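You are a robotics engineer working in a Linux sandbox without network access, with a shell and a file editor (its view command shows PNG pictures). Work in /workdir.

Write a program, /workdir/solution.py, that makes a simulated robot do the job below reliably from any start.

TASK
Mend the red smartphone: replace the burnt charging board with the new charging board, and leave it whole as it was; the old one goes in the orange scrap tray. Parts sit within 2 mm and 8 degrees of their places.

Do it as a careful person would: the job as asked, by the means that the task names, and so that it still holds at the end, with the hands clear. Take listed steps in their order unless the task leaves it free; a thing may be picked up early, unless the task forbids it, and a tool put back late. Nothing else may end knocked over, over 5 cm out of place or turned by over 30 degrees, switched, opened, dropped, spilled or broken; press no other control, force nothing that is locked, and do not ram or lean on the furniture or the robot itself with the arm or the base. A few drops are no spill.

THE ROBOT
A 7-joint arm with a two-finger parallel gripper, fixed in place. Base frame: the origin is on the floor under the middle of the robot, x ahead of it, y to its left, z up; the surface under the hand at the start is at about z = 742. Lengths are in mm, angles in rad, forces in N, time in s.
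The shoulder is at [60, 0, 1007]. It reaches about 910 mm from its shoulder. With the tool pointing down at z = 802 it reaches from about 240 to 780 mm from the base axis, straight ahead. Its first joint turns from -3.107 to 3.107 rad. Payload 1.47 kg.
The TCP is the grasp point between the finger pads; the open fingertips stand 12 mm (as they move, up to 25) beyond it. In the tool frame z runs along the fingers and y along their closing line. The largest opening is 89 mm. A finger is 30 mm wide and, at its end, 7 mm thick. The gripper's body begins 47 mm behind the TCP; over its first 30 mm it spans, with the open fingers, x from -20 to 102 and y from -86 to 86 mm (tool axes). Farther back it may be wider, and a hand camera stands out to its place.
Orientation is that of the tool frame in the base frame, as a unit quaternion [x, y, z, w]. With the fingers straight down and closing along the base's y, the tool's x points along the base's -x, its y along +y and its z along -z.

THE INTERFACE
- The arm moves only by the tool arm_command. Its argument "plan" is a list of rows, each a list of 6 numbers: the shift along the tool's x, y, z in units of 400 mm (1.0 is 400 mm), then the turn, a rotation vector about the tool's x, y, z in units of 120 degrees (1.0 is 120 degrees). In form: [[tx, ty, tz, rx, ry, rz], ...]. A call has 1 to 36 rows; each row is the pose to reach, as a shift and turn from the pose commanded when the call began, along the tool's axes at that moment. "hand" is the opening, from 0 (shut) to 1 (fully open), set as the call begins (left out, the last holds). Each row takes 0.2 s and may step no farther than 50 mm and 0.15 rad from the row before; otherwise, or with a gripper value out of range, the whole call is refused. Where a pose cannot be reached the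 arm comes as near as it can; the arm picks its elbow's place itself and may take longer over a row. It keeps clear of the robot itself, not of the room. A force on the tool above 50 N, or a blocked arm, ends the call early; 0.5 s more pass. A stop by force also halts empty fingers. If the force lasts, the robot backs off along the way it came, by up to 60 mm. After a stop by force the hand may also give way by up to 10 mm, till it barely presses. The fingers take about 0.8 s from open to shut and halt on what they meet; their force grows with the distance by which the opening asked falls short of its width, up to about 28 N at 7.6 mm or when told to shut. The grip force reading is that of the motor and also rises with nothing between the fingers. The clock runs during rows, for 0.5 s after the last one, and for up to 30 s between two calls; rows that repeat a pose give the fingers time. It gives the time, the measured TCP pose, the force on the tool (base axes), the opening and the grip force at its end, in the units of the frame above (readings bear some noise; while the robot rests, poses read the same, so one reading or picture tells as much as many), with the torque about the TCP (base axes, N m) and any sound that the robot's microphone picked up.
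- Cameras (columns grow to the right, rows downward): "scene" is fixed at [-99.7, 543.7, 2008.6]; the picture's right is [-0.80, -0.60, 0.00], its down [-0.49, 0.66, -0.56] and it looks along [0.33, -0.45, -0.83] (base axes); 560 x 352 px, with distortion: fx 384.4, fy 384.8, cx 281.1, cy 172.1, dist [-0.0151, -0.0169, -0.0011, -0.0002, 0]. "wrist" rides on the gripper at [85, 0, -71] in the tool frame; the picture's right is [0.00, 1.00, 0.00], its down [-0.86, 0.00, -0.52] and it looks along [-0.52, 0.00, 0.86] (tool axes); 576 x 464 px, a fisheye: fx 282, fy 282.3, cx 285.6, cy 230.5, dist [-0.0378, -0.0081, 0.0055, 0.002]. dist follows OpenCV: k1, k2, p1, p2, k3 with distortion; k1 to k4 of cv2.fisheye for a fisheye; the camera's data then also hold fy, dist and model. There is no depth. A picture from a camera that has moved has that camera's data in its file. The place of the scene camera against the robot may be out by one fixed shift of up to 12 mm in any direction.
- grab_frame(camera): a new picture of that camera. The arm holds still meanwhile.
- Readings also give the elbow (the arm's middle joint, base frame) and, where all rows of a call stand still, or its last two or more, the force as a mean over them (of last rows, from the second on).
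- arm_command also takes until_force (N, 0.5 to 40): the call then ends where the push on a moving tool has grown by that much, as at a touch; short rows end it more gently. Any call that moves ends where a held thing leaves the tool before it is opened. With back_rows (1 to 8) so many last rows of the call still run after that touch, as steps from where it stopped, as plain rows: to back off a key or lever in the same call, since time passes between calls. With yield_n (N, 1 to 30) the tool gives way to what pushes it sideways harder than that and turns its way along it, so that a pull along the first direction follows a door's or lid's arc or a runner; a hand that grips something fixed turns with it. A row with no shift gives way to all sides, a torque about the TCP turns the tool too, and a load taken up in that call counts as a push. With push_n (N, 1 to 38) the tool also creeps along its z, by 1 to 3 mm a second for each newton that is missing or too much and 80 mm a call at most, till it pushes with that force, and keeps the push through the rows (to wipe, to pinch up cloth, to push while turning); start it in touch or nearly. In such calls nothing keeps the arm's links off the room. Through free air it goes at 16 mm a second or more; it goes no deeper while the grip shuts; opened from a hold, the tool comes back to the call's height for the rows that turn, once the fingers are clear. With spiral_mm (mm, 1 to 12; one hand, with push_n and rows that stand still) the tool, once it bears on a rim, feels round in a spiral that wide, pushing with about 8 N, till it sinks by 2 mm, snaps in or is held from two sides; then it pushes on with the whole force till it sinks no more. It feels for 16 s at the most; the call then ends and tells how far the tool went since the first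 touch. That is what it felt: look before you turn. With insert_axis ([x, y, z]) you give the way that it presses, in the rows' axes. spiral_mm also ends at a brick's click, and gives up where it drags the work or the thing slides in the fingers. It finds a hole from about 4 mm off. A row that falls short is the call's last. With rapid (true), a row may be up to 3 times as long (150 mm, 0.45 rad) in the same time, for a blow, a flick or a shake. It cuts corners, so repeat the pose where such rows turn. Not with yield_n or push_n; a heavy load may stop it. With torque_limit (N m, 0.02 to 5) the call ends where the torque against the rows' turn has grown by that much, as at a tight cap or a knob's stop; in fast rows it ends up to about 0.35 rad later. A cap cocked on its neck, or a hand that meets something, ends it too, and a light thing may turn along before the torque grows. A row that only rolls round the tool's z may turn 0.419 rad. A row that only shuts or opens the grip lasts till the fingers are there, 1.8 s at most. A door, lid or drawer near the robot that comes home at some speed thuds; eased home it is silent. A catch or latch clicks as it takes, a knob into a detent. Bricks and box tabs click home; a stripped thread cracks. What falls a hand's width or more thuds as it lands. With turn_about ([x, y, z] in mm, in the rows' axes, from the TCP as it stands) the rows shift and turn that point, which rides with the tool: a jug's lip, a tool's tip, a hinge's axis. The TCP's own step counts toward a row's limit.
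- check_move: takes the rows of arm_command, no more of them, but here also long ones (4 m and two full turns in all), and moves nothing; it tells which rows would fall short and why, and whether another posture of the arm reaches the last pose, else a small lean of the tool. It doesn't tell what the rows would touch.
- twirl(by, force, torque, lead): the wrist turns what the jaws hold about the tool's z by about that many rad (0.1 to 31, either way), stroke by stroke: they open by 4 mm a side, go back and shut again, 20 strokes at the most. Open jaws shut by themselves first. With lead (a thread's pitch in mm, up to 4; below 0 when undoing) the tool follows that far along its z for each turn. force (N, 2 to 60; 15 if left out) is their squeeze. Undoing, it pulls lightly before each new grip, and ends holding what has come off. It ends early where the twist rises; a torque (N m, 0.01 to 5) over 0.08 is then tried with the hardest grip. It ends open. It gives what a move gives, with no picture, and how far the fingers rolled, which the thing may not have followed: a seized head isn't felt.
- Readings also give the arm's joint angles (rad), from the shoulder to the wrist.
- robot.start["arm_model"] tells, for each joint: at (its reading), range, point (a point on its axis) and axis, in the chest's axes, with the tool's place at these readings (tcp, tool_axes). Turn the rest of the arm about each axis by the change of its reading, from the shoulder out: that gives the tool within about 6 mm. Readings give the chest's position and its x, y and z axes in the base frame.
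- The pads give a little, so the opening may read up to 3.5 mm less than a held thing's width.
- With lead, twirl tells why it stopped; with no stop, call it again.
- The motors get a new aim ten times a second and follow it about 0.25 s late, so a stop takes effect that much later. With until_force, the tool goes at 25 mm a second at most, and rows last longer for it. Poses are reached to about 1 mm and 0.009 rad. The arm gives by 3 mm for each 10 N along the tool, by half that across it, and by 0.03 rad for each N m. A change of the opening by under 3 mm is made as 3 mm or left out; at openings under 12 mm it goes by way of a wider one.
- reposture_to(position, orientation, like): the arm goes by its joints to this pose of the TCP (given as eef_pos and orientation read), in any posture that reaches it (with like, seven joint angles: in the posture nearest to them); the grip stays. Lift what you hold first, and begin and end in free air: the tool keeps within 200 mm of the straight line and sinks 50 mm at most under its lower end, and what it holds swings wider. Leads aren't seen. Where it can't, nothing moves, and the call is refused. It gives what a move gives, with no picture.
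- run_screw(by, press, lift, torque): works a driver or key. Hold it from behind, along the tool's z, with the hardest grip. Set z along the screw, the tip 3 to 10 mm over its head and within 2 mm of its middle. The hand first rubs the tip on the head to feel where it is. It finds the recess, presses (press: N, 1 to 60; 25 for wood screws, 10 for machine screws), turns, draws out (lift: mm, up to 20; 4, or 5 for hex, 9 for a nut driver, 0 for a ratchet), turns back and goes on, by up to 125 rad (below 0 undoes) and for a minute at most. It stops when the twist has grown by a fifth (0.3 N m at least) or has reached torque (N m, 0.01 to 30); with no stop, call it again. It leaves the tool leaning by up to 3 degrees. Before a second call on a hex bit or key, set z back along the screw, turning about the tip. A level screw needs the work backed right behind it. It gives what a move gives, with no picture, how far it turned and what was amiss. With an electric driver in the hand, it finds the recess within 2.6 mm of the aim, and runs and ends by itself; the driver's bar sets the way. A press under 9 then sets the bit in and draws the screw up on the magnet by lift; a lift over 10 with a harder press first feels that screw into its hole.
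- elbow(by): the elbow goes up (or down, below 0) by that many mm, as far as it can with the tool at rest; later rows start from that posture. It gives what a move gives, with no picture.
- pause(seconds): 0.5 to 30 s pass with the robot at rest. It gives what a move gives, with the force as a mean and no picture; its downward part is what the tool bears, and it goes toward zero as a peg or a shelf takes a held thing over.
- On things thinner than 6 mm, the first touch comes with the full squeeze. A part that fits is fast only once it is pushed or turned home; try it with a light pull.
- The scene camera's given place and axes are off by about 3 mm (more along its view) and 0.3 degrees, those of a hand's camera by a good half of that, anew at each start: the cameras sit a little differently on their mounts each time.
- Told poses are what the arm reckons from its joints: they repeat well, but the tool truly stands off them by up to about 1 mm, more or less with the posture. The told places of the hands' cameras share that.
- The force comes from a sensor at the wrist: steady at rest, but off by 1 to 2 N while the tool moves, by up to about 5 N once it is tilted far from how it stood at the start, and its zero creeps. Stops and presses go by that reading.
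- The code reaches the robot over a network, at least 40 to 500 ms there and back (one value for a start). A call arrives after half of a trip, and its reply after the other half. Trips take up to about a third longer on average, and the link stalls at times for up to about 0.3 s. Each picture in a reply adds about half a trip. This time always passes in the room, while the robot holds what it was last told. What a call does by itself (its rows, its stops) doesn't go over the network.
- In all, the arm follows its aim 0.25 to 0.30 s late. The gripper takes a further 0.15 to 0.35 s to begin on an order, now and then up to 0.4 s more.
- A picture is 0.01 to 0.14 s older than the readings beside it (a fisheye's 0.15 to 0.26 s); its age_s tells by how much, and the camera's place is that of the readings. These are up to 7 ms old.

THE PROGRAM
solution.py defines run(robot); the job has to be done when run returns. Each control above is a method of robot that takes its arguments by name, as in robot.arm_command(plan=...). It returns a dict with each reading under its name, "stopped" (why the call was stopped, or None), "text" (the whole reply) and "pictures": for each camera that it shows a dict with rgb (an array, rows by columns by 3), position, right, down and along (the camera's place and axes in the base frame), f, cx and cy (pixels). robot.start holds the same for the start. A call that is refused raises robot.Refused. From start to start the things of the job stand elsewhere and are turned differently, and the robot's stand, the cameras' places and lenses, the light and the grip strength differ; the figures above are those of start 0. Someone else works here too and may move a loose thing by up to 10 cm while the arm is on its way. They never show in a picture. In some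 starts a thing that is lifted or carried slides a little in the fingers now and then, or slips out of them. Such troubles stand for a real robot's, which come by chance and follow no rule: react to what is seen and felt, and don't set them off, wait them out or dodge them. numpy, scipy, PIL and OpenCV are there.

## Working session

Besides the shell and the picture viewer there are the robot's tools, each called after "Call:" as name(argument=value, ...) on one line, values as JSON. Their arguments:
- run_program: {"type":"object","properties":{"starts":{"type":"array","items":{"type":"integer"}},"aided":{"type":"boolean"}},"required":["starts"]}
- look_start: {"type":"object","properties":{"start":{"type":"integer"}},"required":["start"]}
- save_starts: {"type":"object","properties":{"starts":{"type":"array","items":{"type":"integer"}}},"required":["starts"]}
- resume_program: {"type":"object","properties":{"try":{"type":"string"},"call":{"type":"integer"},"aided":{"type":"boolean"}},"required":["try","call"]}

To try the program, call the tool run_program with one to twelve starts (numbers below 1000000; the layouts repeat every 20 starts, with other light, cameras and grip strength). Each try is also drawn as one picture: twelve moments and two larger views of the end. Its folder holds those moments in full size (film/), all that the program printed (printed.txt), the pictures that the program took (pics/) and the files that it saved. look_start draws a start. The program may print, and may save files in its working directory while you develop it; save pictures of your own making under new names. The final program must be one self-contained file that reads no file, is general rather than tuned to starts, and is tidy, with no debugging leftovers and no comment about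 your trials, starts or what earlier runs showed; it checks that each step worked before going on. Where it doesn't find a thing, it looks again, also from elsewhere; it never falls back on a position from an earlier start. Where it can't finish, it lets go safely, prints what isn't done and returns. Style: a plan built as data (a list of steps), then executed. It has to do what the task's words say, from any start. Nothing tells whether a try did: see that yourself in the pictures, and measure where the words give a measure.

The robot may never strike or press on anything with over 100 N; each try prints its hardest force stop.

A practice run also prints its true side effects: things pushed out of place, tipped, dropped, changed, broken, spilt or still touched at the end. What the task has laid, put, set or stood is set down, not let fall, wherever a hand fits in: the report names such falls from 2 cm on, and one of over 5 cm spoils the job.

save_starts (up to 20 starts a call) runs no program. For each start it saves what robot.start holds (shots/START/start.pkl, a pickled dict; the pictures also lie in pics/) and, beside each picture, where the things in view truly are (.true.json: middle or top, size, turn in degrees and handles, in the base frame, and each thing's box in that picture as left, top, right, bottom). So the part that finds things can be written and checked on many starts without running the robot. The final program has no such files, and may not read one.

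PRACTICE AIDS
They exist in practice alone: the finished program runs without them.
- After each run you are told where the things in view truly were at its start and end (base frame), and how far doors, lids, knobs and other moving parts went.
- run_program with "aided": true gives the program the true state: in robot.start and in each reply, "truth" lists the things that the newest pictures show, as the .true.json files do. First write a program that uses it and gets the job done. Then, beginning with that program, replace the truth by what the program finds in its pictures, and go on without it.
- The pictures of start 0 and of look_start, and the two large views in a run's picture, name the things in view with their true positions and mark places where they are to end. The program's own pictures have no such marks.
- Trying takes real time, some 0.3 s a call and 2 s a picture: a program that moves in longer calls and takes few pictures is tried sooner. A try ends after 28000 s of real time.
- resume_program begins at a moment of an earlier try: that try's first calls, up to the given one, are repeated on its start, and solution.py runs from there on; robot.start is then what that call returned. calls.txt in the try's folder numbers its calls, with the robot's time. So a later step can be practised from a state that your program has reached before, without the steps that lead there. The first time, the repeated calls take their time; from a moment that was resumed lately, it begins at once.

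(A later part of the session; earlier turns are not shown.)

Call:
run_program(starts=[1,7,14,19,16], aided=true)

```text
start 1: the program ran to its end; ended at 611 s after 378 calls; force stops 0; side effects: none; picture: runs/025_start1/film.png
truly, at the start (base frame, mm): new charging board middle [495.0, 122.0, 744.0], turned -96.0 degrees; battery cover middle [470.0, 300.0, 769.0], turned -90.0 degrees; orange scrap tray top [400.0, 168.0, 746.0], turned -14.0 degrees; scrap tray middle [400.0, 168.0, 752.0], turned -14.0 degrees; white plug middle [444.0, 42.0, 746.0], turned 0.0 degrees; black plug middle [396.0, 44.0, 748.0], turned 0.0 degrees; yellow plug middle [348.0, 44.0, 748.0], turned 0.0 degrees; red plug middle [300.0, 44.0, 748.0], turned 0.0 degrees; leaflet middle [745.0, 404.0, 873.0], turned -92.0 degrees
truly, at the end (base frame, mm): battery cover middle [470.0, 300.0, 769.0], turned -90.0 degrees; burnt charging board middle [399.0, 168.0, 748.0], turned 166.0 degrees; orange scrap tray top [400.0, 168.0, 746.0], turned -14.0 degrees; scrap tray middle [400.0, 168.0, 752.0], turned -14.0 degrees; black plug middle [396.0, 44.0, 748.0], turned 0.0 degrees; yellow plug middle [348.0, 44.0, 748.0], turned 0.0 degrees; white plug middle [444.0, 42.0, 746.0], turned 0.0 degrees; red plug middle [300.0, 44.0, 748.0], turned 0.0 degrees; leaflet middle [745.0, 404.0, 873.0], turned -92.0 degrees
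The new board: it has to be taken anew.
The speaker: it does not sit in its place.
The speaker: it has to be taken anew.
The phone is whole again with the new charging board, and the burnt one lies in the scrap tray.

start 7: the program ran to its end; ended at 485 s after 344 calls; force stops 0; side effects: none; picture: runs/025_start7/film.png
truly, at the start (base frame, mm): new charging board middle [663.0, 246.0, 744.0], turned -105.0 degrees; battery cover middle [620.0, 400.0, 769.0], turned -90.0 degrees; orange scrap tray top [554.0, 269.0, 746.0], turned -99.0 degrees; red plug middle [450.0, 144.0, 748.0], turned 0.0 degrees; yellow plug middle [498.0, 144.0, 748.0], turned 0.0 degrees; black plug middle [546.0, 144.0, 748.0], turned 0.0 degrees; white plug middle [594.0, 142.0, 746.0], turned 0.0 degrees; scrap tray middle [554.0, 269.0, 752.0], turned -99.0 degrees
truly, at the end (base frame, mm): new charging board middle [633.0, 333.0, 744.0], turned -91.0 degrees; used battery middle [462.0, 300.0, 744.0], turned -90.0 degrees; ringer speaker middle [632.0, 327.0, 745.0], turned -90.0 degrees; bottom cover middle [490.0, 390.0, 744.0], turned -90.0 degrees; battery cover middle [490.0, 494.0, 746.0], turned -90.0 degrees; burnt charging board middle [553.0, 269.0, 748.0], turned -99.0 degrees; orange scrap tray top [554.0, 269.0, 746.0], turned -99.0 degrees; scrap tray middle [554.0, 269.0, 752.0], turned -99.0 degrees; white plug middle [594.0, 142.0, 746.0], turned 0.0 degrees; yellow plug middle [498.0, 144.0, 748.0], turned 0.0 degrees; red plug middle [450.0, 144.0, 748.0], turned 0.0 degrees; leaflet middle [889.0, 557.0, 873.0], turned -87.0 degrees
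The speaker: it does not sit in its place.
The speaker: it has to be taken anew.
The speaker: it does not sit in its place.
The speaker: it can't be set down.
The speaker: it can't be set down.
The speaker: it can't be set down.
The speaker: it can't be set down.
The speaker: it can't be set down.
The speaker: it can't be set down.
The speaker: it can't be set down.
Stopped, since the speaker could not be moved. Not done: put in: speaker; put in: battery; put in: bottom cover; put in: battery cover; throw out: burnt board.

start 14: the program ran to its end; ended at 472 s after 303 calls; force stops 0; side effects: none; picture: runs/025_start14/film.png
truly, at the start (base frame, mm): new charging board middle [568.0, 138.0, 744.0], turned -96.0 degrees; battery cover middle [570.0, 300.0, 769.0], turned -90.0 degrees; orange scrap tray top [461.0, 203.0, 746.0], turned 161.0 degrees; yellow plug middle [448.0, 44.0, 748.0], turned 0.0 degrees; black plug middle [496.0, 44.0, 748.0], turned 0.0 degrees; red plug middle [400.0, 44.0, 748.0], turned 0.0 degrees; white plug middle [544.0, 42.0, 746.0], turned 0.0 degrees; scrap tray middle [461.0, 203.0, 752.0], turned 161.0 degrees
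truly, at the end (base frame, mm): battery cover middle [570.0, 300.0, 769.0], turned -90.0 degrees; burnt charging board middle [460.0, 203.0, 748.0], turned 161.0 degrees; orange scrap tray top [461.0, 203.0, 746.0], turned 161.0 degrees; scrap tray middle [461.0, 203.0, 752.0], turned 161.0 degrees; yellow plug middle [448.0, 44.0, 748.0], turned 0.0 degrees; red plug middle [400.0, 44.0, 748.0], turned 0.0 degrees; white plug middle [544.0, 42.0, 746.0], turned 0.0 degrees; leaflet middle [858.0, 367.0, 873.0], turned -96.0 degrees
The new board: it has to be taken anew.
The phone is whole again with the new charging board, and the burnt one lies in the scrap tray.

start 19: the program ran to its end; ended at 641 s after 384 calls; force stops 0; side effects: none; picture: runs/025_start19/film.png
truly, at the start (base frame, mm): new charging board middle [586.0, 201.0, 750.0], turned -122.0 degrees; battery cover middle [570.0, 350.0, 769.0], turned -90.0 degrees; orange scrap tray top [440.0, 401.0, 746.0], turned 64.0 degrees; red plug middle [400.0, 94.0, 748.0], turned 0.0 degrees; yellow plug middle [448.0, 94.0, 748.0], turned 0.0 degrees; black plug middle [496.0, 94.0, 748.0], turned 0.0 degrees; white plug middle [544.0, 92.0, 746.0], turned 0.0 degrees
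truly, at the end (base frame, mm): battery cover middle [570.0, 350.0, 769.0], turned -90.0 degrees; burnt charging board middle [439.0, 400.0, 748.0], turned -116.0 degrees; orange scrap tray top [440.0, 401.0, 746.0], turned 64.0 degrees; scrap tray middle [440.0, 401.0, 752.0], turned 64.0 degrees; leaflet middle [848.0, 395.0, 873.0], turned -97.0 degrees; white plug middle [544.0, 92.0, 746.0], turned 0.0 degrees; black plug middle [496.0, 94.0, 748.0], turned 0.0 degrees; yellow plug middle [448.0, 94.0, 748.0], turned 0.0 degrees; red plug middle [400.0, 94.0, 748.0], turned 0.0 degrees
The new board: it has to be taken anew.
The new board: it has to be taken anew.
The speaker: it has to be taken anew.
The battery cover: a pose is out of reach.
Stopped, since a pose is out of reach. Not done: put in: battery cover; throw out: burnt board.

start 16: the program ran to its end; ended at 635 s after 335 calls; force stops 0; side effects: none; picture: runs/025_start16/film.png
truly, at the start (base frame, mm): new charging board middle [518.0, 271.0, 744.0], turned -55.0 degrees; battery cover middle [570.0, 400.0, 769.0], turned -90.0 degrees; orange scrap tray top [434.0, 433.0, 746.0], turned 87.0 degrees; scrap tray middle [434.0, 433.0, 752.0], turned 87.0 degrees; red plug middle [400.0, 144.0, 748.0], turned 0.0 degrees
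truly, at the end (base frame, mm): battery cover middle [570.0, 400.0, 769.0], turned -90.0 degrees; burnt charging board middle [433.0, 433.0, 748.0], turned -93.0 degrees; orange scrap tray top [434.0, 433.0, 746.0], turned 87.0 degrees; scrap tray middle [434.0, 433.0, 752.0], turned 87.0 degrees; white plug middle [544.0, 142.0, 746.0], turned 0.0 degrees; black plug middle [496.0, 144.0, 748.0], turned 0.0 degrees; yellow plug middle [448.0, 144.0, 748.0], turned 0.0 degrees; leaflet middle [883.0, 396.0, 873.0], turned -81.0 degrees; red plug middle [400.0, 144.0, 748.0], turned 0.0 degrees
The burnt board: it slipped out of the fingers.
The speaker: it has to be taken anew.
The battery cover: a pose is out of reach.
Stopped, since a pose is out of reach. Not done: put in: battery cover; throw out: burnt board.
```

```bash
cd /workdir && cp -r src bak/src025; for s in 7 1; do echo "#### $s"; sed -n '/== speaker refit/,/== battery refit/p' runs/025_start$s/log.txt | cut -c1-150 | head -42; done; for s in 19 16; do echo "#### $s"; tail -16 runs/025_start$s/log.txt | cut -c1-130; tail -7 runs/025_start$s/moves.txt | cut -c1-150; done
```

```text
#### 7
== speaker refit call 153 t 248.9 pic 27
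  confirm 28 [ 60.65 -77.8    0.     0.4    0.  ] [ 0.09 -0.01  0.5 ] truth [ 60. -76.   3.] 0.0 0
  shut True w 14.8 off [-0.27  0.    0.05  0.04  0.06  0.26] F [-0.24  0.31  0.49] z -0.13
  hold 29 0.06 truth [-50.  -5.  36.] 0.0 0 [-50.04  -6.89  33.56   0.15   0.14]
      [0.35 0.14 0.67] [-0.97 -0.95  3.48]
  sunk True
      [0.45 0.14 0.67] [-1.62 -1.08  5.74]
      [0.65 0.14 0.57] [-2.97 -2.01  8.67]
      [0.55 0.44 0.47] [-3.32 -3.35 11.31]
    ! call 172 ['heard: snap'] None w 14.8 [-3.6, -2.8, 13.8]
      [ 0.15  0.14 -0.33] [-3.5  -3.25 13.27]
  -> True
    ! call 173 ['heard: pop'] None w 14.8 [-0.2, 0.0, 0.8]
  confirm 30 [-51.26  -9.15  25.     0.48   0.  ] [-1.26 -2.15  0.48] truth [-52.  -6.  28.] 0.0 3
PRINT The speaker: it does not sit in its place.
  confirm 31 [-51.59  -7.61  25.     0.67   0.  ] [-0.31  1.54  0.19] truth [-52.  -6.  28.] 0.0 3
  shut True w 15.3 off [ 0.05 -0.05 -0.28 -0.07 -0.27 -0.07] F [-0.14  0.28  0.21] z 25.0
  down True [-38.    70.     0.05   0.     0.25]
  confirm 33 [-37.03  68.92   0.     0.72   0.  ] [ 0.44 -0.92  0.71] truth [-38.  71.   3.] 0.0 0
PRINT The speaker: it has to be taken anew.
  confirm 34 [-37.16  68.99   0.     0.67   0.  ] [-0.13  0.07 -0.04] truth [-38.  71.   3.] 0.0 0
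  shut True w 14.8 off [-0.08  0.15  0.05 -0.12 -0.27  0.11] F [-0.18  0.22  0.44] z -0.25
  hold 35 0.18 truth [-50.  -5.  37.] 0.0 0 [-49.59  -7.04  34.24  -0.01   0.14]
      [0.15 0.31 0.63] [-0.43 -0.32  2.26]
  sunk True
      [0.35 0.41 0.63] [-1.7  -1.34  4.79]
      [0.35 0.41 0.53] [-1.81 -2.    7.75]
      [0.35 0.51 0.43] [-2.65 -2.7   9.72]
      [0.35 0.41 0.33] [-2.81 -2.5  11.72]
    ! call 221 ['heard: snap'] None w 14.8 [-4.0, -3.0, 15.3]
      [ 0.25  0.11 -0.17] [-4.28 -3.58 15.02]
  -> True
    ! call 222 ['heard: pop'] None w 14.8 [0.1, 0.5, 0.9]
  confirm 36 [-51.8   -8.95  25.     0.27   0.  ] [-1.8  -1.95  0.27] truth [-52.  -7.  28.] 0.0 3
PRINT The speaker: it does not sit in its place.
  confirm 37 [-51.82  -8.91  25.     0.28   0.  ] [-0.02  0.05  0.01] truth [-52.  -7.  28.] 0.0 3
  shut True w 15.3 off [-3.41  1.37  0.8  -0.07 -7.08 -0.19] F [1.6  0.42 0.87] z 25.0
PRINT The speaker: it can't be set down.
PRINT The speaker: it can't be set down.
PRINT The speaker: it can't be set down.
PRINT The speaker: it can't be set down.
PRINT The speaker: it can't be set down.
#### 1
== speaker refit call 185 t 310.6 pic 30
  confirm 31 [ 16.54 -72.14   0.    -0.32   0.  ] [ 0.07 -0.1  -0.68] truth [ 16. -71.   2.] 0.0 0
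  shut True w 14.8 off [ 0.06 -0.02 -0.   -0.13 -0.02 -0.12] F [-0.36 -0.63  0.52] z 0.08
  hold 32 -0.2 truth [-50.  -5.  36.] 0.0 0 [-50.18  -7.09  34.28   0.05   0.16]
      [0.29 0.22 0.88] [-1.1  -0.6   4.07]
      [0.39 0.12 0.88] [-1.58 -0.84  4.67]
      [0.39 0.02 0.88] [-1.74 -0.65  4.89]
  sunk False
      [0.39 0.12 0.78] [-2.04 -0.91  8.01]
      [0.49 0.22 0.68] [-3.42 -1.98 12.05]
      [ 0.29  0.32 -0.22] [-2.95 -2.94 14.14]
      [-1.61 -0.38 -0.22] [-0.1  0.6  0.6]
      [-0.61 -0.28  2.18] [ 1.82  1.37 -0.54]
      [-0.51 -0.38  0.68] [1.9 1.8 1.8]
  fast False
      [-0.11 -0.08  0.58] [-0.41 -0.07  6.73]
      [-0.11  0.42  0.68] [-0.15 -0.84  9.92]
      [-0.11  0.12 -0.32] [-2.01 -1.4  13.23]
      [-0.61 -0.48 -0.12] [1.1 0.7 3. ]
      [-0.41 -0.48  0.88] [0.99 0.76 0.6 ]
      [-0.41 -0.58  0.78] [1.8 1.7 1.7]
  fast True
  -> True
  confirm 33 [-49.89  -9.09  25.    -0.68   0.  ] [ 0.11 -2.09 -0.68] truth [-50.  -6.  28.] -1.0 0
PRINT The speaker: it does not sit in its place.
  confirm 34 [-50.02  -8.73  25.     0.18   0.  ] [-0.14  0.36  0.87] truth [-50.  -6.  28.] -1.0 0
  shut True w 14.8 off [ 0.18  0.09 -0.07 -0.    0.14  0.04] F [-0.68 -0.81 -0.22] z 25.0
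  down True [-34.    76.     0.01   0.     0.04]
  confirm 36 [-33.59  75.3    0.     0.18   0.  ] [ 0.07 -0.63  0.18] truth [-34.  77.   2.] 0.0 0
PRINT The speaker: it has to be taken anew.
  confirm 37 [-33.54  75.52   0.     0.05   0.  ] [ 0.05  0.22 -0.12] truth [-34.  77.   2.] 0.0 0
  shut True w 14.8 off [-0.34  0.18 -0.08  0.24  0.22  0.11] F [-0.96 -0.44 -0.16] z 0.15
  hold 38 -0.08 truth [-50.  -6.  36.] 1.0 0 [-50.26  -7.25  33.95   0.37   0.33]
      [0.49 0.01 0.86] [-0.81 -0.64  3.6 ]
      [0.59 0.11 0.76] [-1.58 -1.42  4.88]
      [0.49 0.21 0.76] [-1.22 -1.41  4.63]
  sunk False
      [0.59 0.11 0.66] [-1.99 -1.01  7.79]
      [0.69 0.21 0.56] [-3.41 -1.9  11.61]
      [ 0.29  0.01 -0.04] [-3.37 -2.45 14.05]
      [-1.31 -0.69 -0.14] [ 0.4 -0.3  0.1]
      [-0.51 -0.49  2.06] [1.69 1.11 0.37]
#### 19
      [0.37 0.37 1.66] [-2.35 -1.59  5.52]
      [0.37 0.27 1.66] [-2.59 -1.53  5.47]
  sunk False
      [0.27 0.27 1.66] [-2.07 -1.17  7.68]
      [0.37 0.37 1.56] [-3.45 -2.26 10.92]
      [0.27 0.37 1.56] [-3.15 -1.88 13.13]
      [0.27 0.47 1.56] [-3.48 -3.22 16.1 ]
      [0.17 0.37 1.56] [-2.54 -2.42 17.21]
      [0.17 0.47 1.46] [-4.19 -3.66 20.46]
      [0.17 0.37 1.26] [-4.4  -3.74 22.94]
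    ! call 379 ['heard: snap'] None w 60.1 [-4.1, -3.4, 23.8]
      [-0.33  0.07 -0.14] [-4.52 -3.62 24.18]
  -> True
PRINT The battery cover: a pose is out of reach.
PRINT Stopped, since a pose is out of reach. Not done: put in: battery cover; throw out: burnt board.
end calls 384 t 640.9 cpu 35
378 629.4 push_home/refit 3 [-0.6  0.4 47.2] 0 F [-3.8, -3.84, 22.94] w 60.1 
379 630.8 push_home/refit 3 [-1.1  0.1 45.8] 0 F [-3.92, -3.72, 24.18] w 60.1 
380 632.9 ease/refit 7 [-1.1 -0.  45.8] 0 F [10.1, 7.9, -4.7] w 60.1 
381 635.8 jaws/let_go 6 [-1.1  0.1 45.9] 0 F [0.7, -0.03, 0.19] w 67.1 
382 638.2 jaws/recover 6 [-1.1  0.1 45.8] 0 F [0.65, -0.1, 0.17] w 75.1 
383 639.4 travel/recover 2 [-4.4 -3.  63.7] 0 F [0.5, -0.1, -0.1] w 75.1 
384 640.9 travel/stand_clear 4 [ -4.7  -3.1 150.6] 0 F [0.8, -0.1, 0.1] w 75.1 
#### 16
      [0.26 0.22 1.63] [-2.35 -1.74  5.02]
      [0.36 0.12 1.63] [-2.3  -1.69  5.14]
  sunk False
      [0.26 0.22 1.53] [-1.95 -2.52  7.46]
      [0.26 0.22 1.53] [-2.07 -2.16  9.8 ]
      [0.26 0.22 1.43] [-3.5  -3.32 12.9 ]
      [0.16 0.22 1.43] [-3.8  -3.05 15.11]
      [0.16 0.22 1.33] [-3.08 -3.34 16.25]
      [0.06 0.12 1.23] [-3.33 -2.94 18.44]
      [0.06 0.12 1.13] [-3.13 -3.69 20.89]
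    ! call 330 ['heard: snap'] None w 59.9 [-2.3, -2.5, 21.5]
      [-0.34 -0.28 -0.27] [-3.08 -2.6  21.3 ]
  -> True
PRINT The battery cover: a pose is out of reach.
PRINT Stopped, since a pose is out of reach. Not done: put in: battery cover; throw out: burnt board.
end calls 335 t 635.1 cpu 33
329 622.6 push_home/refit 3 [ 0.   0.1 46.5] 0 F [-2.33, -3.69, 21.09] w 59.9 
330 624.2 push_home/refit 3 [-0.4 -0.3 45.1] 0 F [-2.28, -2.6, 21.5] w 59.9 
331 626.5 ease/refit 7 [-0.4 -0.4 45.1] 0 F [10.1, 8.5, -4.8] w 59.9 
332 629.5 jaws/let_go 6 [-0.3 -0.4 45.1] 0 F [0.53, -0.19, 0.04] w 67.1 
333 631.9 jaws/recover 6 [-0.3 -0.4 45.1] 0 F [0.46, -0.23, 0.03] w 75.2 
334 633.3 travel/recover 2 [-3.5 -3.4 64. ] 0 F [0.5, 0.2, -0.3] w 75.2 
335 635.1 travel/stand_clear 4 [ -3.3  -2.9 149.9] 0 F [0.5, -0.3, -0.2] w 75.2 
```

```bash
cd /workdir && sed -n '/hold 38/,/== battery refit/p' runs/025_start1/log.txt | cut -c1-150 | tail -n +9; for s in 14 19 16; do echo "#### $s"; sed -n '/== speaker refit/,/== battery refit/p' runs/025_start$s/log.txt | grep -v 'confirm\|down\|sunk\|shut' | cut -c1-130 | head -36; done; sed -n '/hold 53/,$p' runs/024_start14/log.txt | cut -c1-100 | head -14
```

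```text
      [-1.31 -0.69 -0.14] [ 0.4 -0.3  0.1]
      [-0.51 -0.49  2.06] [1.69 1.11 0.37]
      [-0.61 -0.69  0.86] [2.2 1.5 1.5]
  fast False
      [-0.21 -0.39  0.76] [-0.24 -0.6   6.72]
      [ 0.29 -0.19  0.66] [-0.66 -0.74 10.07]
      [ 0.09 -0.09 -0.34] [-1.7  -0.76 12.7 ]
      [-0.91 -0.99 -0.24] [ 0.2 -0.1  1. ]
      [-0.41 -0.49  1.96] [1.41 0.67 0.09]
      [-0.51 -0.69  0.86] [1.9 1.6 1.7]
  fast False
      [-0.11 -0.49  0.76] [-0.45 -0.41  6.62]
      [0.19 0.11 0.66] [-0.24 -1.05  9.92]
      [-0.01  0.01 -0.14] [-2.46 -1.15 13.17]
      [-1.01 -1.49 -0.04] [ 0.2 -0.5  1. ]
      [-0.61 -0.59  2.16] [ 1.4   1.24 -0.27]
      [-0.51 -0.79  0.66] [1.5 1.4 2.2]
  fast False
      [-0.11 -0.59  0.46] [-0.49 -0.26  6.52]
      [ 0.29 -0.19  0.66] [-0.59 -0.63 10.05]
      [ 0.09  0.01 -0.44] [-2.24 -0.64 13.04]
      [-0.41 -0.79 -0.34] [0.8 0.5 3.1]
      [-0.11 -0.49  1.06] [0.5  0.6  0.36]
      [-0.11 -0.59  0.66] [1.1 1.3 3. ]
  fast True
  -> True
  confirm 39 [-50.21  -8.6   25.     0.06   0.  ] [-0.21 -1.6   0.06] truth [-50.  -6.  28.] 0.0 0
== battery refit call 295 t 476.2 pic 39
#### 14
== speaker refit call 192 t 308.3 pic 30
  hold 32 -0.35 truth [-50.  -6.  36.] 0.0 0 [-50.09  -7.11  33.98  -0.08   0.23]
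      [0.25 0.27 0.67] [-0.74 -0.4   3.67]
      [0.25 0.37 0.67] [-1.31 -0.75  6.47]
      [0.45 0.47 0.57] [-2.79 -1.69  9.97]
    ! call 209 ['heard: snap'] None w 14.8 [-3.7, -2.6, 11.5]
      [ 0.25  0.37 -0.23] [-3.53 -2.26 12.14]
  -> True
    ! call 210 ['heard: pop'] None w 14.8 [0.4, -0.6, -0.2]
    ! call 211 ['heard: snap'] None w 21.9 [0.7, -0.2, -0.5]
== battery refit call 214 t 340.6 pic 33
#### 19
== speaker refit call 220 t 379.4 pic 37
  hold 39 0.61 truth [-50.  -5.  36.] 0.0 1 [-49.97  -6.57  34.11   0.07   0.32]
      [0.44 0.13 0.81] [-0.95 -0.87  3.59]
      [0.64 0.03 0.81] [-1.28 -1.02  3.89]
      [0.74 0.13 0.71] [-1.7  -1.15  4.09]
      [ 0.24 -0.27  0.01] [-0.67 -1.11  5.52]
      [ 0.24 -0.17  0.01] [-3.71 -2.32  9.04]
      [ 0.24 -0.17  0.01] [-2.66 -2.35 11.43]
      [ 0.24 -0.17 -0.09] [-4.19 -3.31 14.78]
      [ 0.14 -0.17 -0.09] [-4.14 -3.   17.32]
      [ 0.14 -0.27  0.01] [-4.03 -2.64 19.82]
      [ 0.14 -0.27  0.01] [-4.07 -2.31 22.28]
      [ 0.14 -0.27 -0.09] [-4.5  -3.71 25.41]
      [ 0.04 -0.27 -0.09] [-4.55 -3.38 27.99]
      [ 0.04 -0.27 -0.09] [-4.62 -3.02 30.47]
      [ 0.04 -0.27  0.01] [-4.7  -2.7  32.95]
      [-0.06 -0.27 -0.09] [-5.07 -4.16 36.03]
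      [-0.06 -0.27 -0.09] [-5.11 -3.76 38.45]
      [-7.16 -2.57  0.61] [ 1.2  3.8 -0.1]
      [-7.56 -2.67  1.81] [ 0.57  3.51 -0.31]
      [-7.56 -2.57  1.51] [0.2 3.4 1.7]
  fast False
  -> False
PRINT The speaker: it has to be taken anew.
  hold 43 0.03 truth [-50.  -6.  36.] 0.0 0 [-50.25  -7.24  33.97  -0.12   0.26]
      [0.64 0.32 0.46] [-0.26 -0.32  3.61]
    ! call 286 ['heard: snap'] None w 14.8 [-1.4, -2.3, 6.2]
      [ 0.24  0.12 -0.44] [-1.4  -1.08  5.9 ]
  -> True
== battery refit call 291 t 489.2 pic 44
#### 16
== speaker refit call 177 t 347.6 pic 32
  hold 34 0.2 truth [-50.  -6.  36.] 0.0 0 [-49.96  -7.17  34.49  -0.15   0.13]
      [ 0.25 -0.03  0.7 ] [-0.89 -0.95  2.91]
      [0.25 0.17 0.5 ] [-1.49 -2.15  6.24]
      [ 0.25 -0.23  0.1 ] [-2.23 -2.33  8.54]
      [ 0.25 -0.23  0.1 ] [-2.72 -2.55 10.68]
      [ 0.25 -0.23  0.  ] [-4.1  -3.69 13.91]
      [ 0.15 -0.23  0.  ] [-3.21 -2.97 15.81]
      [ 0.15 -0.23  0.  ] [-4.41 -4.01 18.93]
      [ 0.15 -0.23  0.  ] [-3.37 -3.2  20.8 ]
      [ 0.05 -0.33  0.  ] [-3.67 -2.76 23.2 ]
      [ 0.05 -0.33  0.  ] [-4.91 -3.77 26.31]
      [ 0.05 -0.33  0.  ] [-3.84 -2.98 28.42]
      [ 0.05 -0.33  0.  ] [-5.07 -4.04 31.42]
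      [-0.05 -0.33  0.  ] [-4.09 -3.27 33.53]
      [-0.05 -0.33  0.  ] [-3.88 -4.05 36.06]
      [-0.05 -0.43  0.  ] [-4.46 -3.72 38.71]
      [-7.25 -3.23  1.  ] [ 1.6  5.1 -0.1]
      [-7.65 -3.53  2.2 ] [ 0.67  4.28 -0.51]
      [-7.65 -3.53  2.1 ] [-0.1  3.7  1.9]
  fast False
  -> False
PRINT The speaker: it has to be taken anew.
  hold 38 -0.12 truth [-50.  -6.  36.] 0.0 0 [-50.03  -7.01  33.83  -0.23   0.23]
      [0.45 0.19 0.84] [-1.02 -1.05  3.53]
      [0.55 0.09 0.84] [-1.12 -1.    4.1 ]
      [ 0.35 -0.01  0.84] [-0.36 -0.75  3.8 ]
      [0.65 0.29 0.74] [-1.9  -1.86  6.78]
      [ 0.05 -0.41 -0.16] [-2.36 -2.17  8.69]
      [ 0.05 -0.51 -0.06] [0.  0.1 0.8]
      [ 0.05 -0.51  1.94] [-0.02 -0.05  0.1 ]
      [ 0.55 -0.01  0.94] [0.3 0.1 2.1]
  fast False
      [0.25 0.09 0.84] [ 0.21 -0.59  4.86]
    ! call 248 ['heard: snap'] None w 14.8 [-1.4, -1.2, 7.5]
      [-0.05 -0.31 -0.16] [-1.62 -0.91  7.38]
  hold 53 [0.25 0.13 0.03] truth [-29.  80.  20.] -1.0 0 [-28.57  77.79  17.87  -0.83   0.01]
  hold 54 [0.   0.18 0.  ] truth [-50.  -5.  35.] 0.0 0 [-50.1   -7.08  33.06   0.18   0.09]
      [ 0.62 -0.01  0.16] [-1.04 -1.07  3.47]
  sunk True
      [ 0.62 -0.11  0.16] [-1.19 -1.12  6.44]
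      [ 0.72 -0.11  0.06] [-2.47 -1.85  9.71]
      [ 0.52 -0.31 -0.54] [-2.64 -1.68 11.97]
      [ 0.52 -0.31 -0.54] [-3.46 -1.98 14.6 ]
      [ 0.52 -0.31 -0.64] [-5.12 -2.86 18.19]
      [ 0.42 -0.31 -0.64] [-4.95 -2.69 20.84]
PRINT speaker: a pose is out of reach
  hold 55 None truth [-50.  -5.  27.] 0.0 0 [-49.45  -7.32  24.37  -0.25   0.31]
PRINT speaker: a pose is out of reach
end calls 330 t 502.2 cpu 58
```

```bash
cd /workdir
sed -n '/== burnt/,/== new/p' runs/025_start16/log.txt | cut -c1-170; grep -B3 -A2 'left the' runs/025_start16/moves.txt | cut -c1-120; for s in 1 7 14 19 16; do echo "## $s"; grep -h 'shut\|hold\|jig' runs/025_start$s/log.txt | awk '/jig/{print;next} /shut/{gsub(/\[ +/,"[");printf "S%s/%s/z%s ", substr($2,1,1),$4,$NF;next} {printf "H%s ",$3}'; echo; grep -A1 'hold' runs/025_start$s/log.txt | grep '^      \[' | cut -c7-28 | tr '\n' ' '; echo; done; sed -n '/== new/,/== speaker/p' runs/025_start19/log.txt | cut -c1-150
```

```text
== burnt board scrap call 105 t 207.7 pic 21
  shut True w 50.0 off [ 0.06 -0.03 -0.55 -0.11  0.   -0.06] F [ 0.24 -0.25  1.11] z 23.3
  tray [-137.19   31.55    0.     86.77    0.  ] [-136.   33.    4.]
    ! call 116 [] stopped in row 4: the held thing left the tool; the commanded pose is now the measured one w 41.2 [0.3, -0.4, 0.4]
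PRINT The burnt board: it slipped out of the fingers.
  confirm 23 None None truth [-134.   34.    6.] -2.0 0
  examine 26 [-135.38   33.95    4.     -3.23    0.  ] -> [-133.9    33.28    4.     -2.42    0.  ] truth [-134.   34.    6.] -2.0 0
  shut True w 50.0 off [-0.11  0.73 -0.17  0.12  0.34  0.15] F [ 0.25 -0.36  0.76] z 4.18
  tray [-136.84   31.58    0.     86.79    0.  ] [-136.   33.    4.]
  down True [-136.84   31.58    4.15   -3.05    0.45]
  tray [-136.74   33.67    0.     86.76    0.  ] [-136.   33.    4.]
  confirm 29 [-136.71   32.54    4.     -3.15    0.  ] [-0.06  0.96  0.07] truth [-137.   33.    6.] -3.0 0
== new board refit call 151 t 293.6 pic 29
112 222.9 take_out/move_part 6 [-49.   -0.3  62.8] 0 F [0.3, -0.3, 0.2] w 50.0 
113 224.0 travel/look_at 1 [-49.1  -0.1  63.4] 0 F [0.1, -0.3, 0.4] w 50.0 
114 225.8 travel/look_at 4 [-87.3  34.8  64.1] 0 F [0.4, -0.1, 0.2] w 50.0 
116 229.0 travel/scrap 4 [-137.7   32.1   63.7] -3 F [0.3, -0.4, 0.4] w 41.2 stopped in row 4: the held thing left the t
117 231.6 jaws/recover 6 [-137.7   31.9   63.7] -4 F [0.26, -0.31, 0.39] w 58.0 
118 233.1 travel/recover 2 [-137.7   31.9   63.7] -4 F [0.3, -0.3, 0.4] w 58.0 
## 1
jig [470.11 299.35 741.91] -0.04 mount [ 0.65 -1.21  0.82  0.09 -0.12  0.1 ]
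ST/60.1/z23.0 ST/54.7/z25.0 ST/50.0/z23.3 ST/14.8/z25.0 ST/50.0/z23.3 ST/50.0/z0.05 ST/50.0/z0.08 H0.54 ST/14.8/z0.08 H-0.2 ST/14.8/z25.0 ST/14.8/z0.15 H-0.08 ST/50.0/z-0.12 H-0.29 ST/54.7/z0.03 H0.75 ST/60.1/z-0.12 H0.23 
[-0.23 -0.29  0.58] [- [0.29 0.22 0.88] [-1.1 [0.49 0.01 0.86] [-0.8 [-0.42 -0.26  0.47] [- [0.43 0.31 1.33] [-0.5 [0.64 0.34 1.48] [-1.2 
## 7
jig [620.05 399.29 741.31] -0.07 mount [ 2.29  0.93 -0.52 -0.03 -0.01 -0.08]
ST/60.1/z23.0 ST/54.7/z25.0 ST/50.0/z23.3 ST/14.8/z25.0 ST/50.0/z23.3 ST/50.0/z-0.16 H-0.01 ST/14.8/z-0.13 H0.06 ST/15.3/z25.0 ST/14.8/z-0.25 H0.18 ST/15.3/z25.0 
[-0.14 -0.14 -0.56] [- [0.35 0.14 0.67] [-0.9 [0.15 0.31 0.63] [-0.4 
## 14
jig [570.07 299.24 741.88] -0.33 mount [ 2.23  0.85 -2.53  0.15  0.07  0.14]
ST/60.4/z23.0 ST/54.7/z25.0 ST/50.0/z23.3 ST/15.1/z25.0 ST/50.0/z23.3 ST/50.0/z0.07 ST/50.0/z0.04 H0.52 ST/14.8/z0.06 H-0.35 ST/50.0/z0.21 H-0.25 ST/54.7/z-0.06 H0.66 ST/60.0/z0.18 H-0.23 
[0.14 0.58 1.84] [-2.3 [0.25 0.27 0.67] [-0.7 [0.14 0.12 0.41] [-1.0 [0.55 0.19 0.93] [-0.5 [0.28 0.06 1.78] [-0.3 
## 19
jig [570.46 349.23 742.  ] -0.05 mount [ 0.07  1.75 -0.12  0.2   0.11  0.1 ]
ST/60.1/z23.0 ST/54.9/z25.0 ST/49.9/z23.3 ST/14.8/z25.0 ST/49.9/z23.3 ST/49.9/z5.64 ST/49.9/z0.01 H0.03 ST/49.9/z0.03 H0.3 ST/15.1/z0.31 H0.61 ST/14.8/z-0.15 H0.03 ST/49.9/z0.19 H-0.32 ST/54.9/z-0.21 H0.63 ST/60.1/z-0.04 H-0.39 
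[0.72 0.42 1.71] [-1.0 [0.39 0.02 1.23] [-3.  [0.44 0.13 0.81] [-0.9 [0.64 0.32 0.46] [-0.2 [0.16 0.66 0.92] [-1.5 [0.66 0.43 0.89] [-0.9 [0.37 0.27 1.66] [-2.0 
## 16
jig [570.06 399.88 742.08] -0.18 mount [ 1.3  -0.57 -1.59  0.32 -0.04  0.13]
ST/59.9/z23.0 ST/54.7/z25.0 ST/50.0/z23.3 ST/14.8/z25.0 ST/50.0/z23.3 ST/50.0/z4.18 ST/50.0/z-0.06 H0.26 ST/14.8/z-0.1 H0.2 ST/14.8/z0.25 H-0.12 ST/50.0/z0.14 H-0.45 ST/54.7/z0.13 H0.96 ST/59.9/z-0.07 H-0.42 
[ 0.21 -0.33  1.44] [- [ 0.25 -0.03  0.7 ] [- [0.45 0.19 0.84] [-1.0 [ 0.05 -0.01  0.53] [- [0.51 0.28 1.13] [-0.1 [0.26 0.22 1.63] [-1.9 
== new board refit call 132 t 231.6 pic 25
  examine 28 [  17.3  -149.3     0.    -37.15    0.  ] -> [  15.9  -148.66    5.64  -32.34   12.56] truth [  16. -148.    8.] -32.0 13
    ! call 148 [] stopped in row 1: the held thing left the tool; the commanded pose is now the measured one w 60.1 [0.5, -0.3, 0.2]
  shut True w 49.9 off [-8.16  3.59  6.38 11.93 -3.93  0.43] F [-0.09 -0.62  2.33] z 5.64
  down True [ 48.   -84.     5.73   0.    12.57]
  confirm 30 [ 48.09 -82.87   0.    -0.77   0.  ] [ 0.3   1.08 -0.75] truth [ 48. -82.   2.] -1.0 0
PRINT The new board: it has to be taken anew.
  confirm 31 [ 48.4  -82.98   0.    -0.16   0.  ] [ 0.31 -0.11  0.61] truth [ 48. -82.   2.] -1.0 0
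  shut True w 49.9 off [-0.02 -0.2  -0.03 -0.   -0.23 -0.1 ] F [ 0.32 -0.29  0.4 ] z 0.01
  hold 32 0.03 truth [-49.   1.  34.] 0.0 0 [-48.83   0.22  32.21  -0.06   0.26]
      [0.72 0.42 1.71] [-1.07 -0.06  4.54]
      [1.22 0.82 1.71] [-1.18 -0.04  4.71]
      [0.22 0.72 1.51] [-1.48 -0.29  4.79]
  sunk False
      [ 0.52  0.32 12.01] [-0.4  0.5 -0.1]
  down True [-24.    96.     0.03   0.     0.08]
  confirm 34 [-23.91  96.65   0.    -0.44   0.  ] [ 0.86  1.16 -0.27] truth [-24.  97.   2.] 0.0 0
PRINT The new board: it has to be taken anew.
  confirm 35 [-23.9   96.39   0.    -0.2    0.  ] [ 0.01 -0.26  0.24] truth [-24.  97.   2.] 0.0 0
  shut True w 49.9 off [-0.04  0.35 -0.3   0.    0.23 -0.14] F [ 0.25 -0.09  0.47] z 0.03
  hold 36 0.3 truth [-49.   0.  35.] 0.0 0 [-49.36  -0.38  32.43  -0.17   0.11]
      [0.39 0.02 1.23] [-3.   -2.34  5.85]
      [-0.11  0.42  0.33] [-1.75 -0.96  4.48]
  sunk True
      [-0.11  0.42  0.33] [-0.1  0.1  0.3]
  confirm 37 [-48.87   0.27  23.3    1.03   0.  ] [0.13 0.27 1.03] truth [-49.   1.  26.] 0.0 0
== speaker refit call 220 t 379.4 pic 37
```

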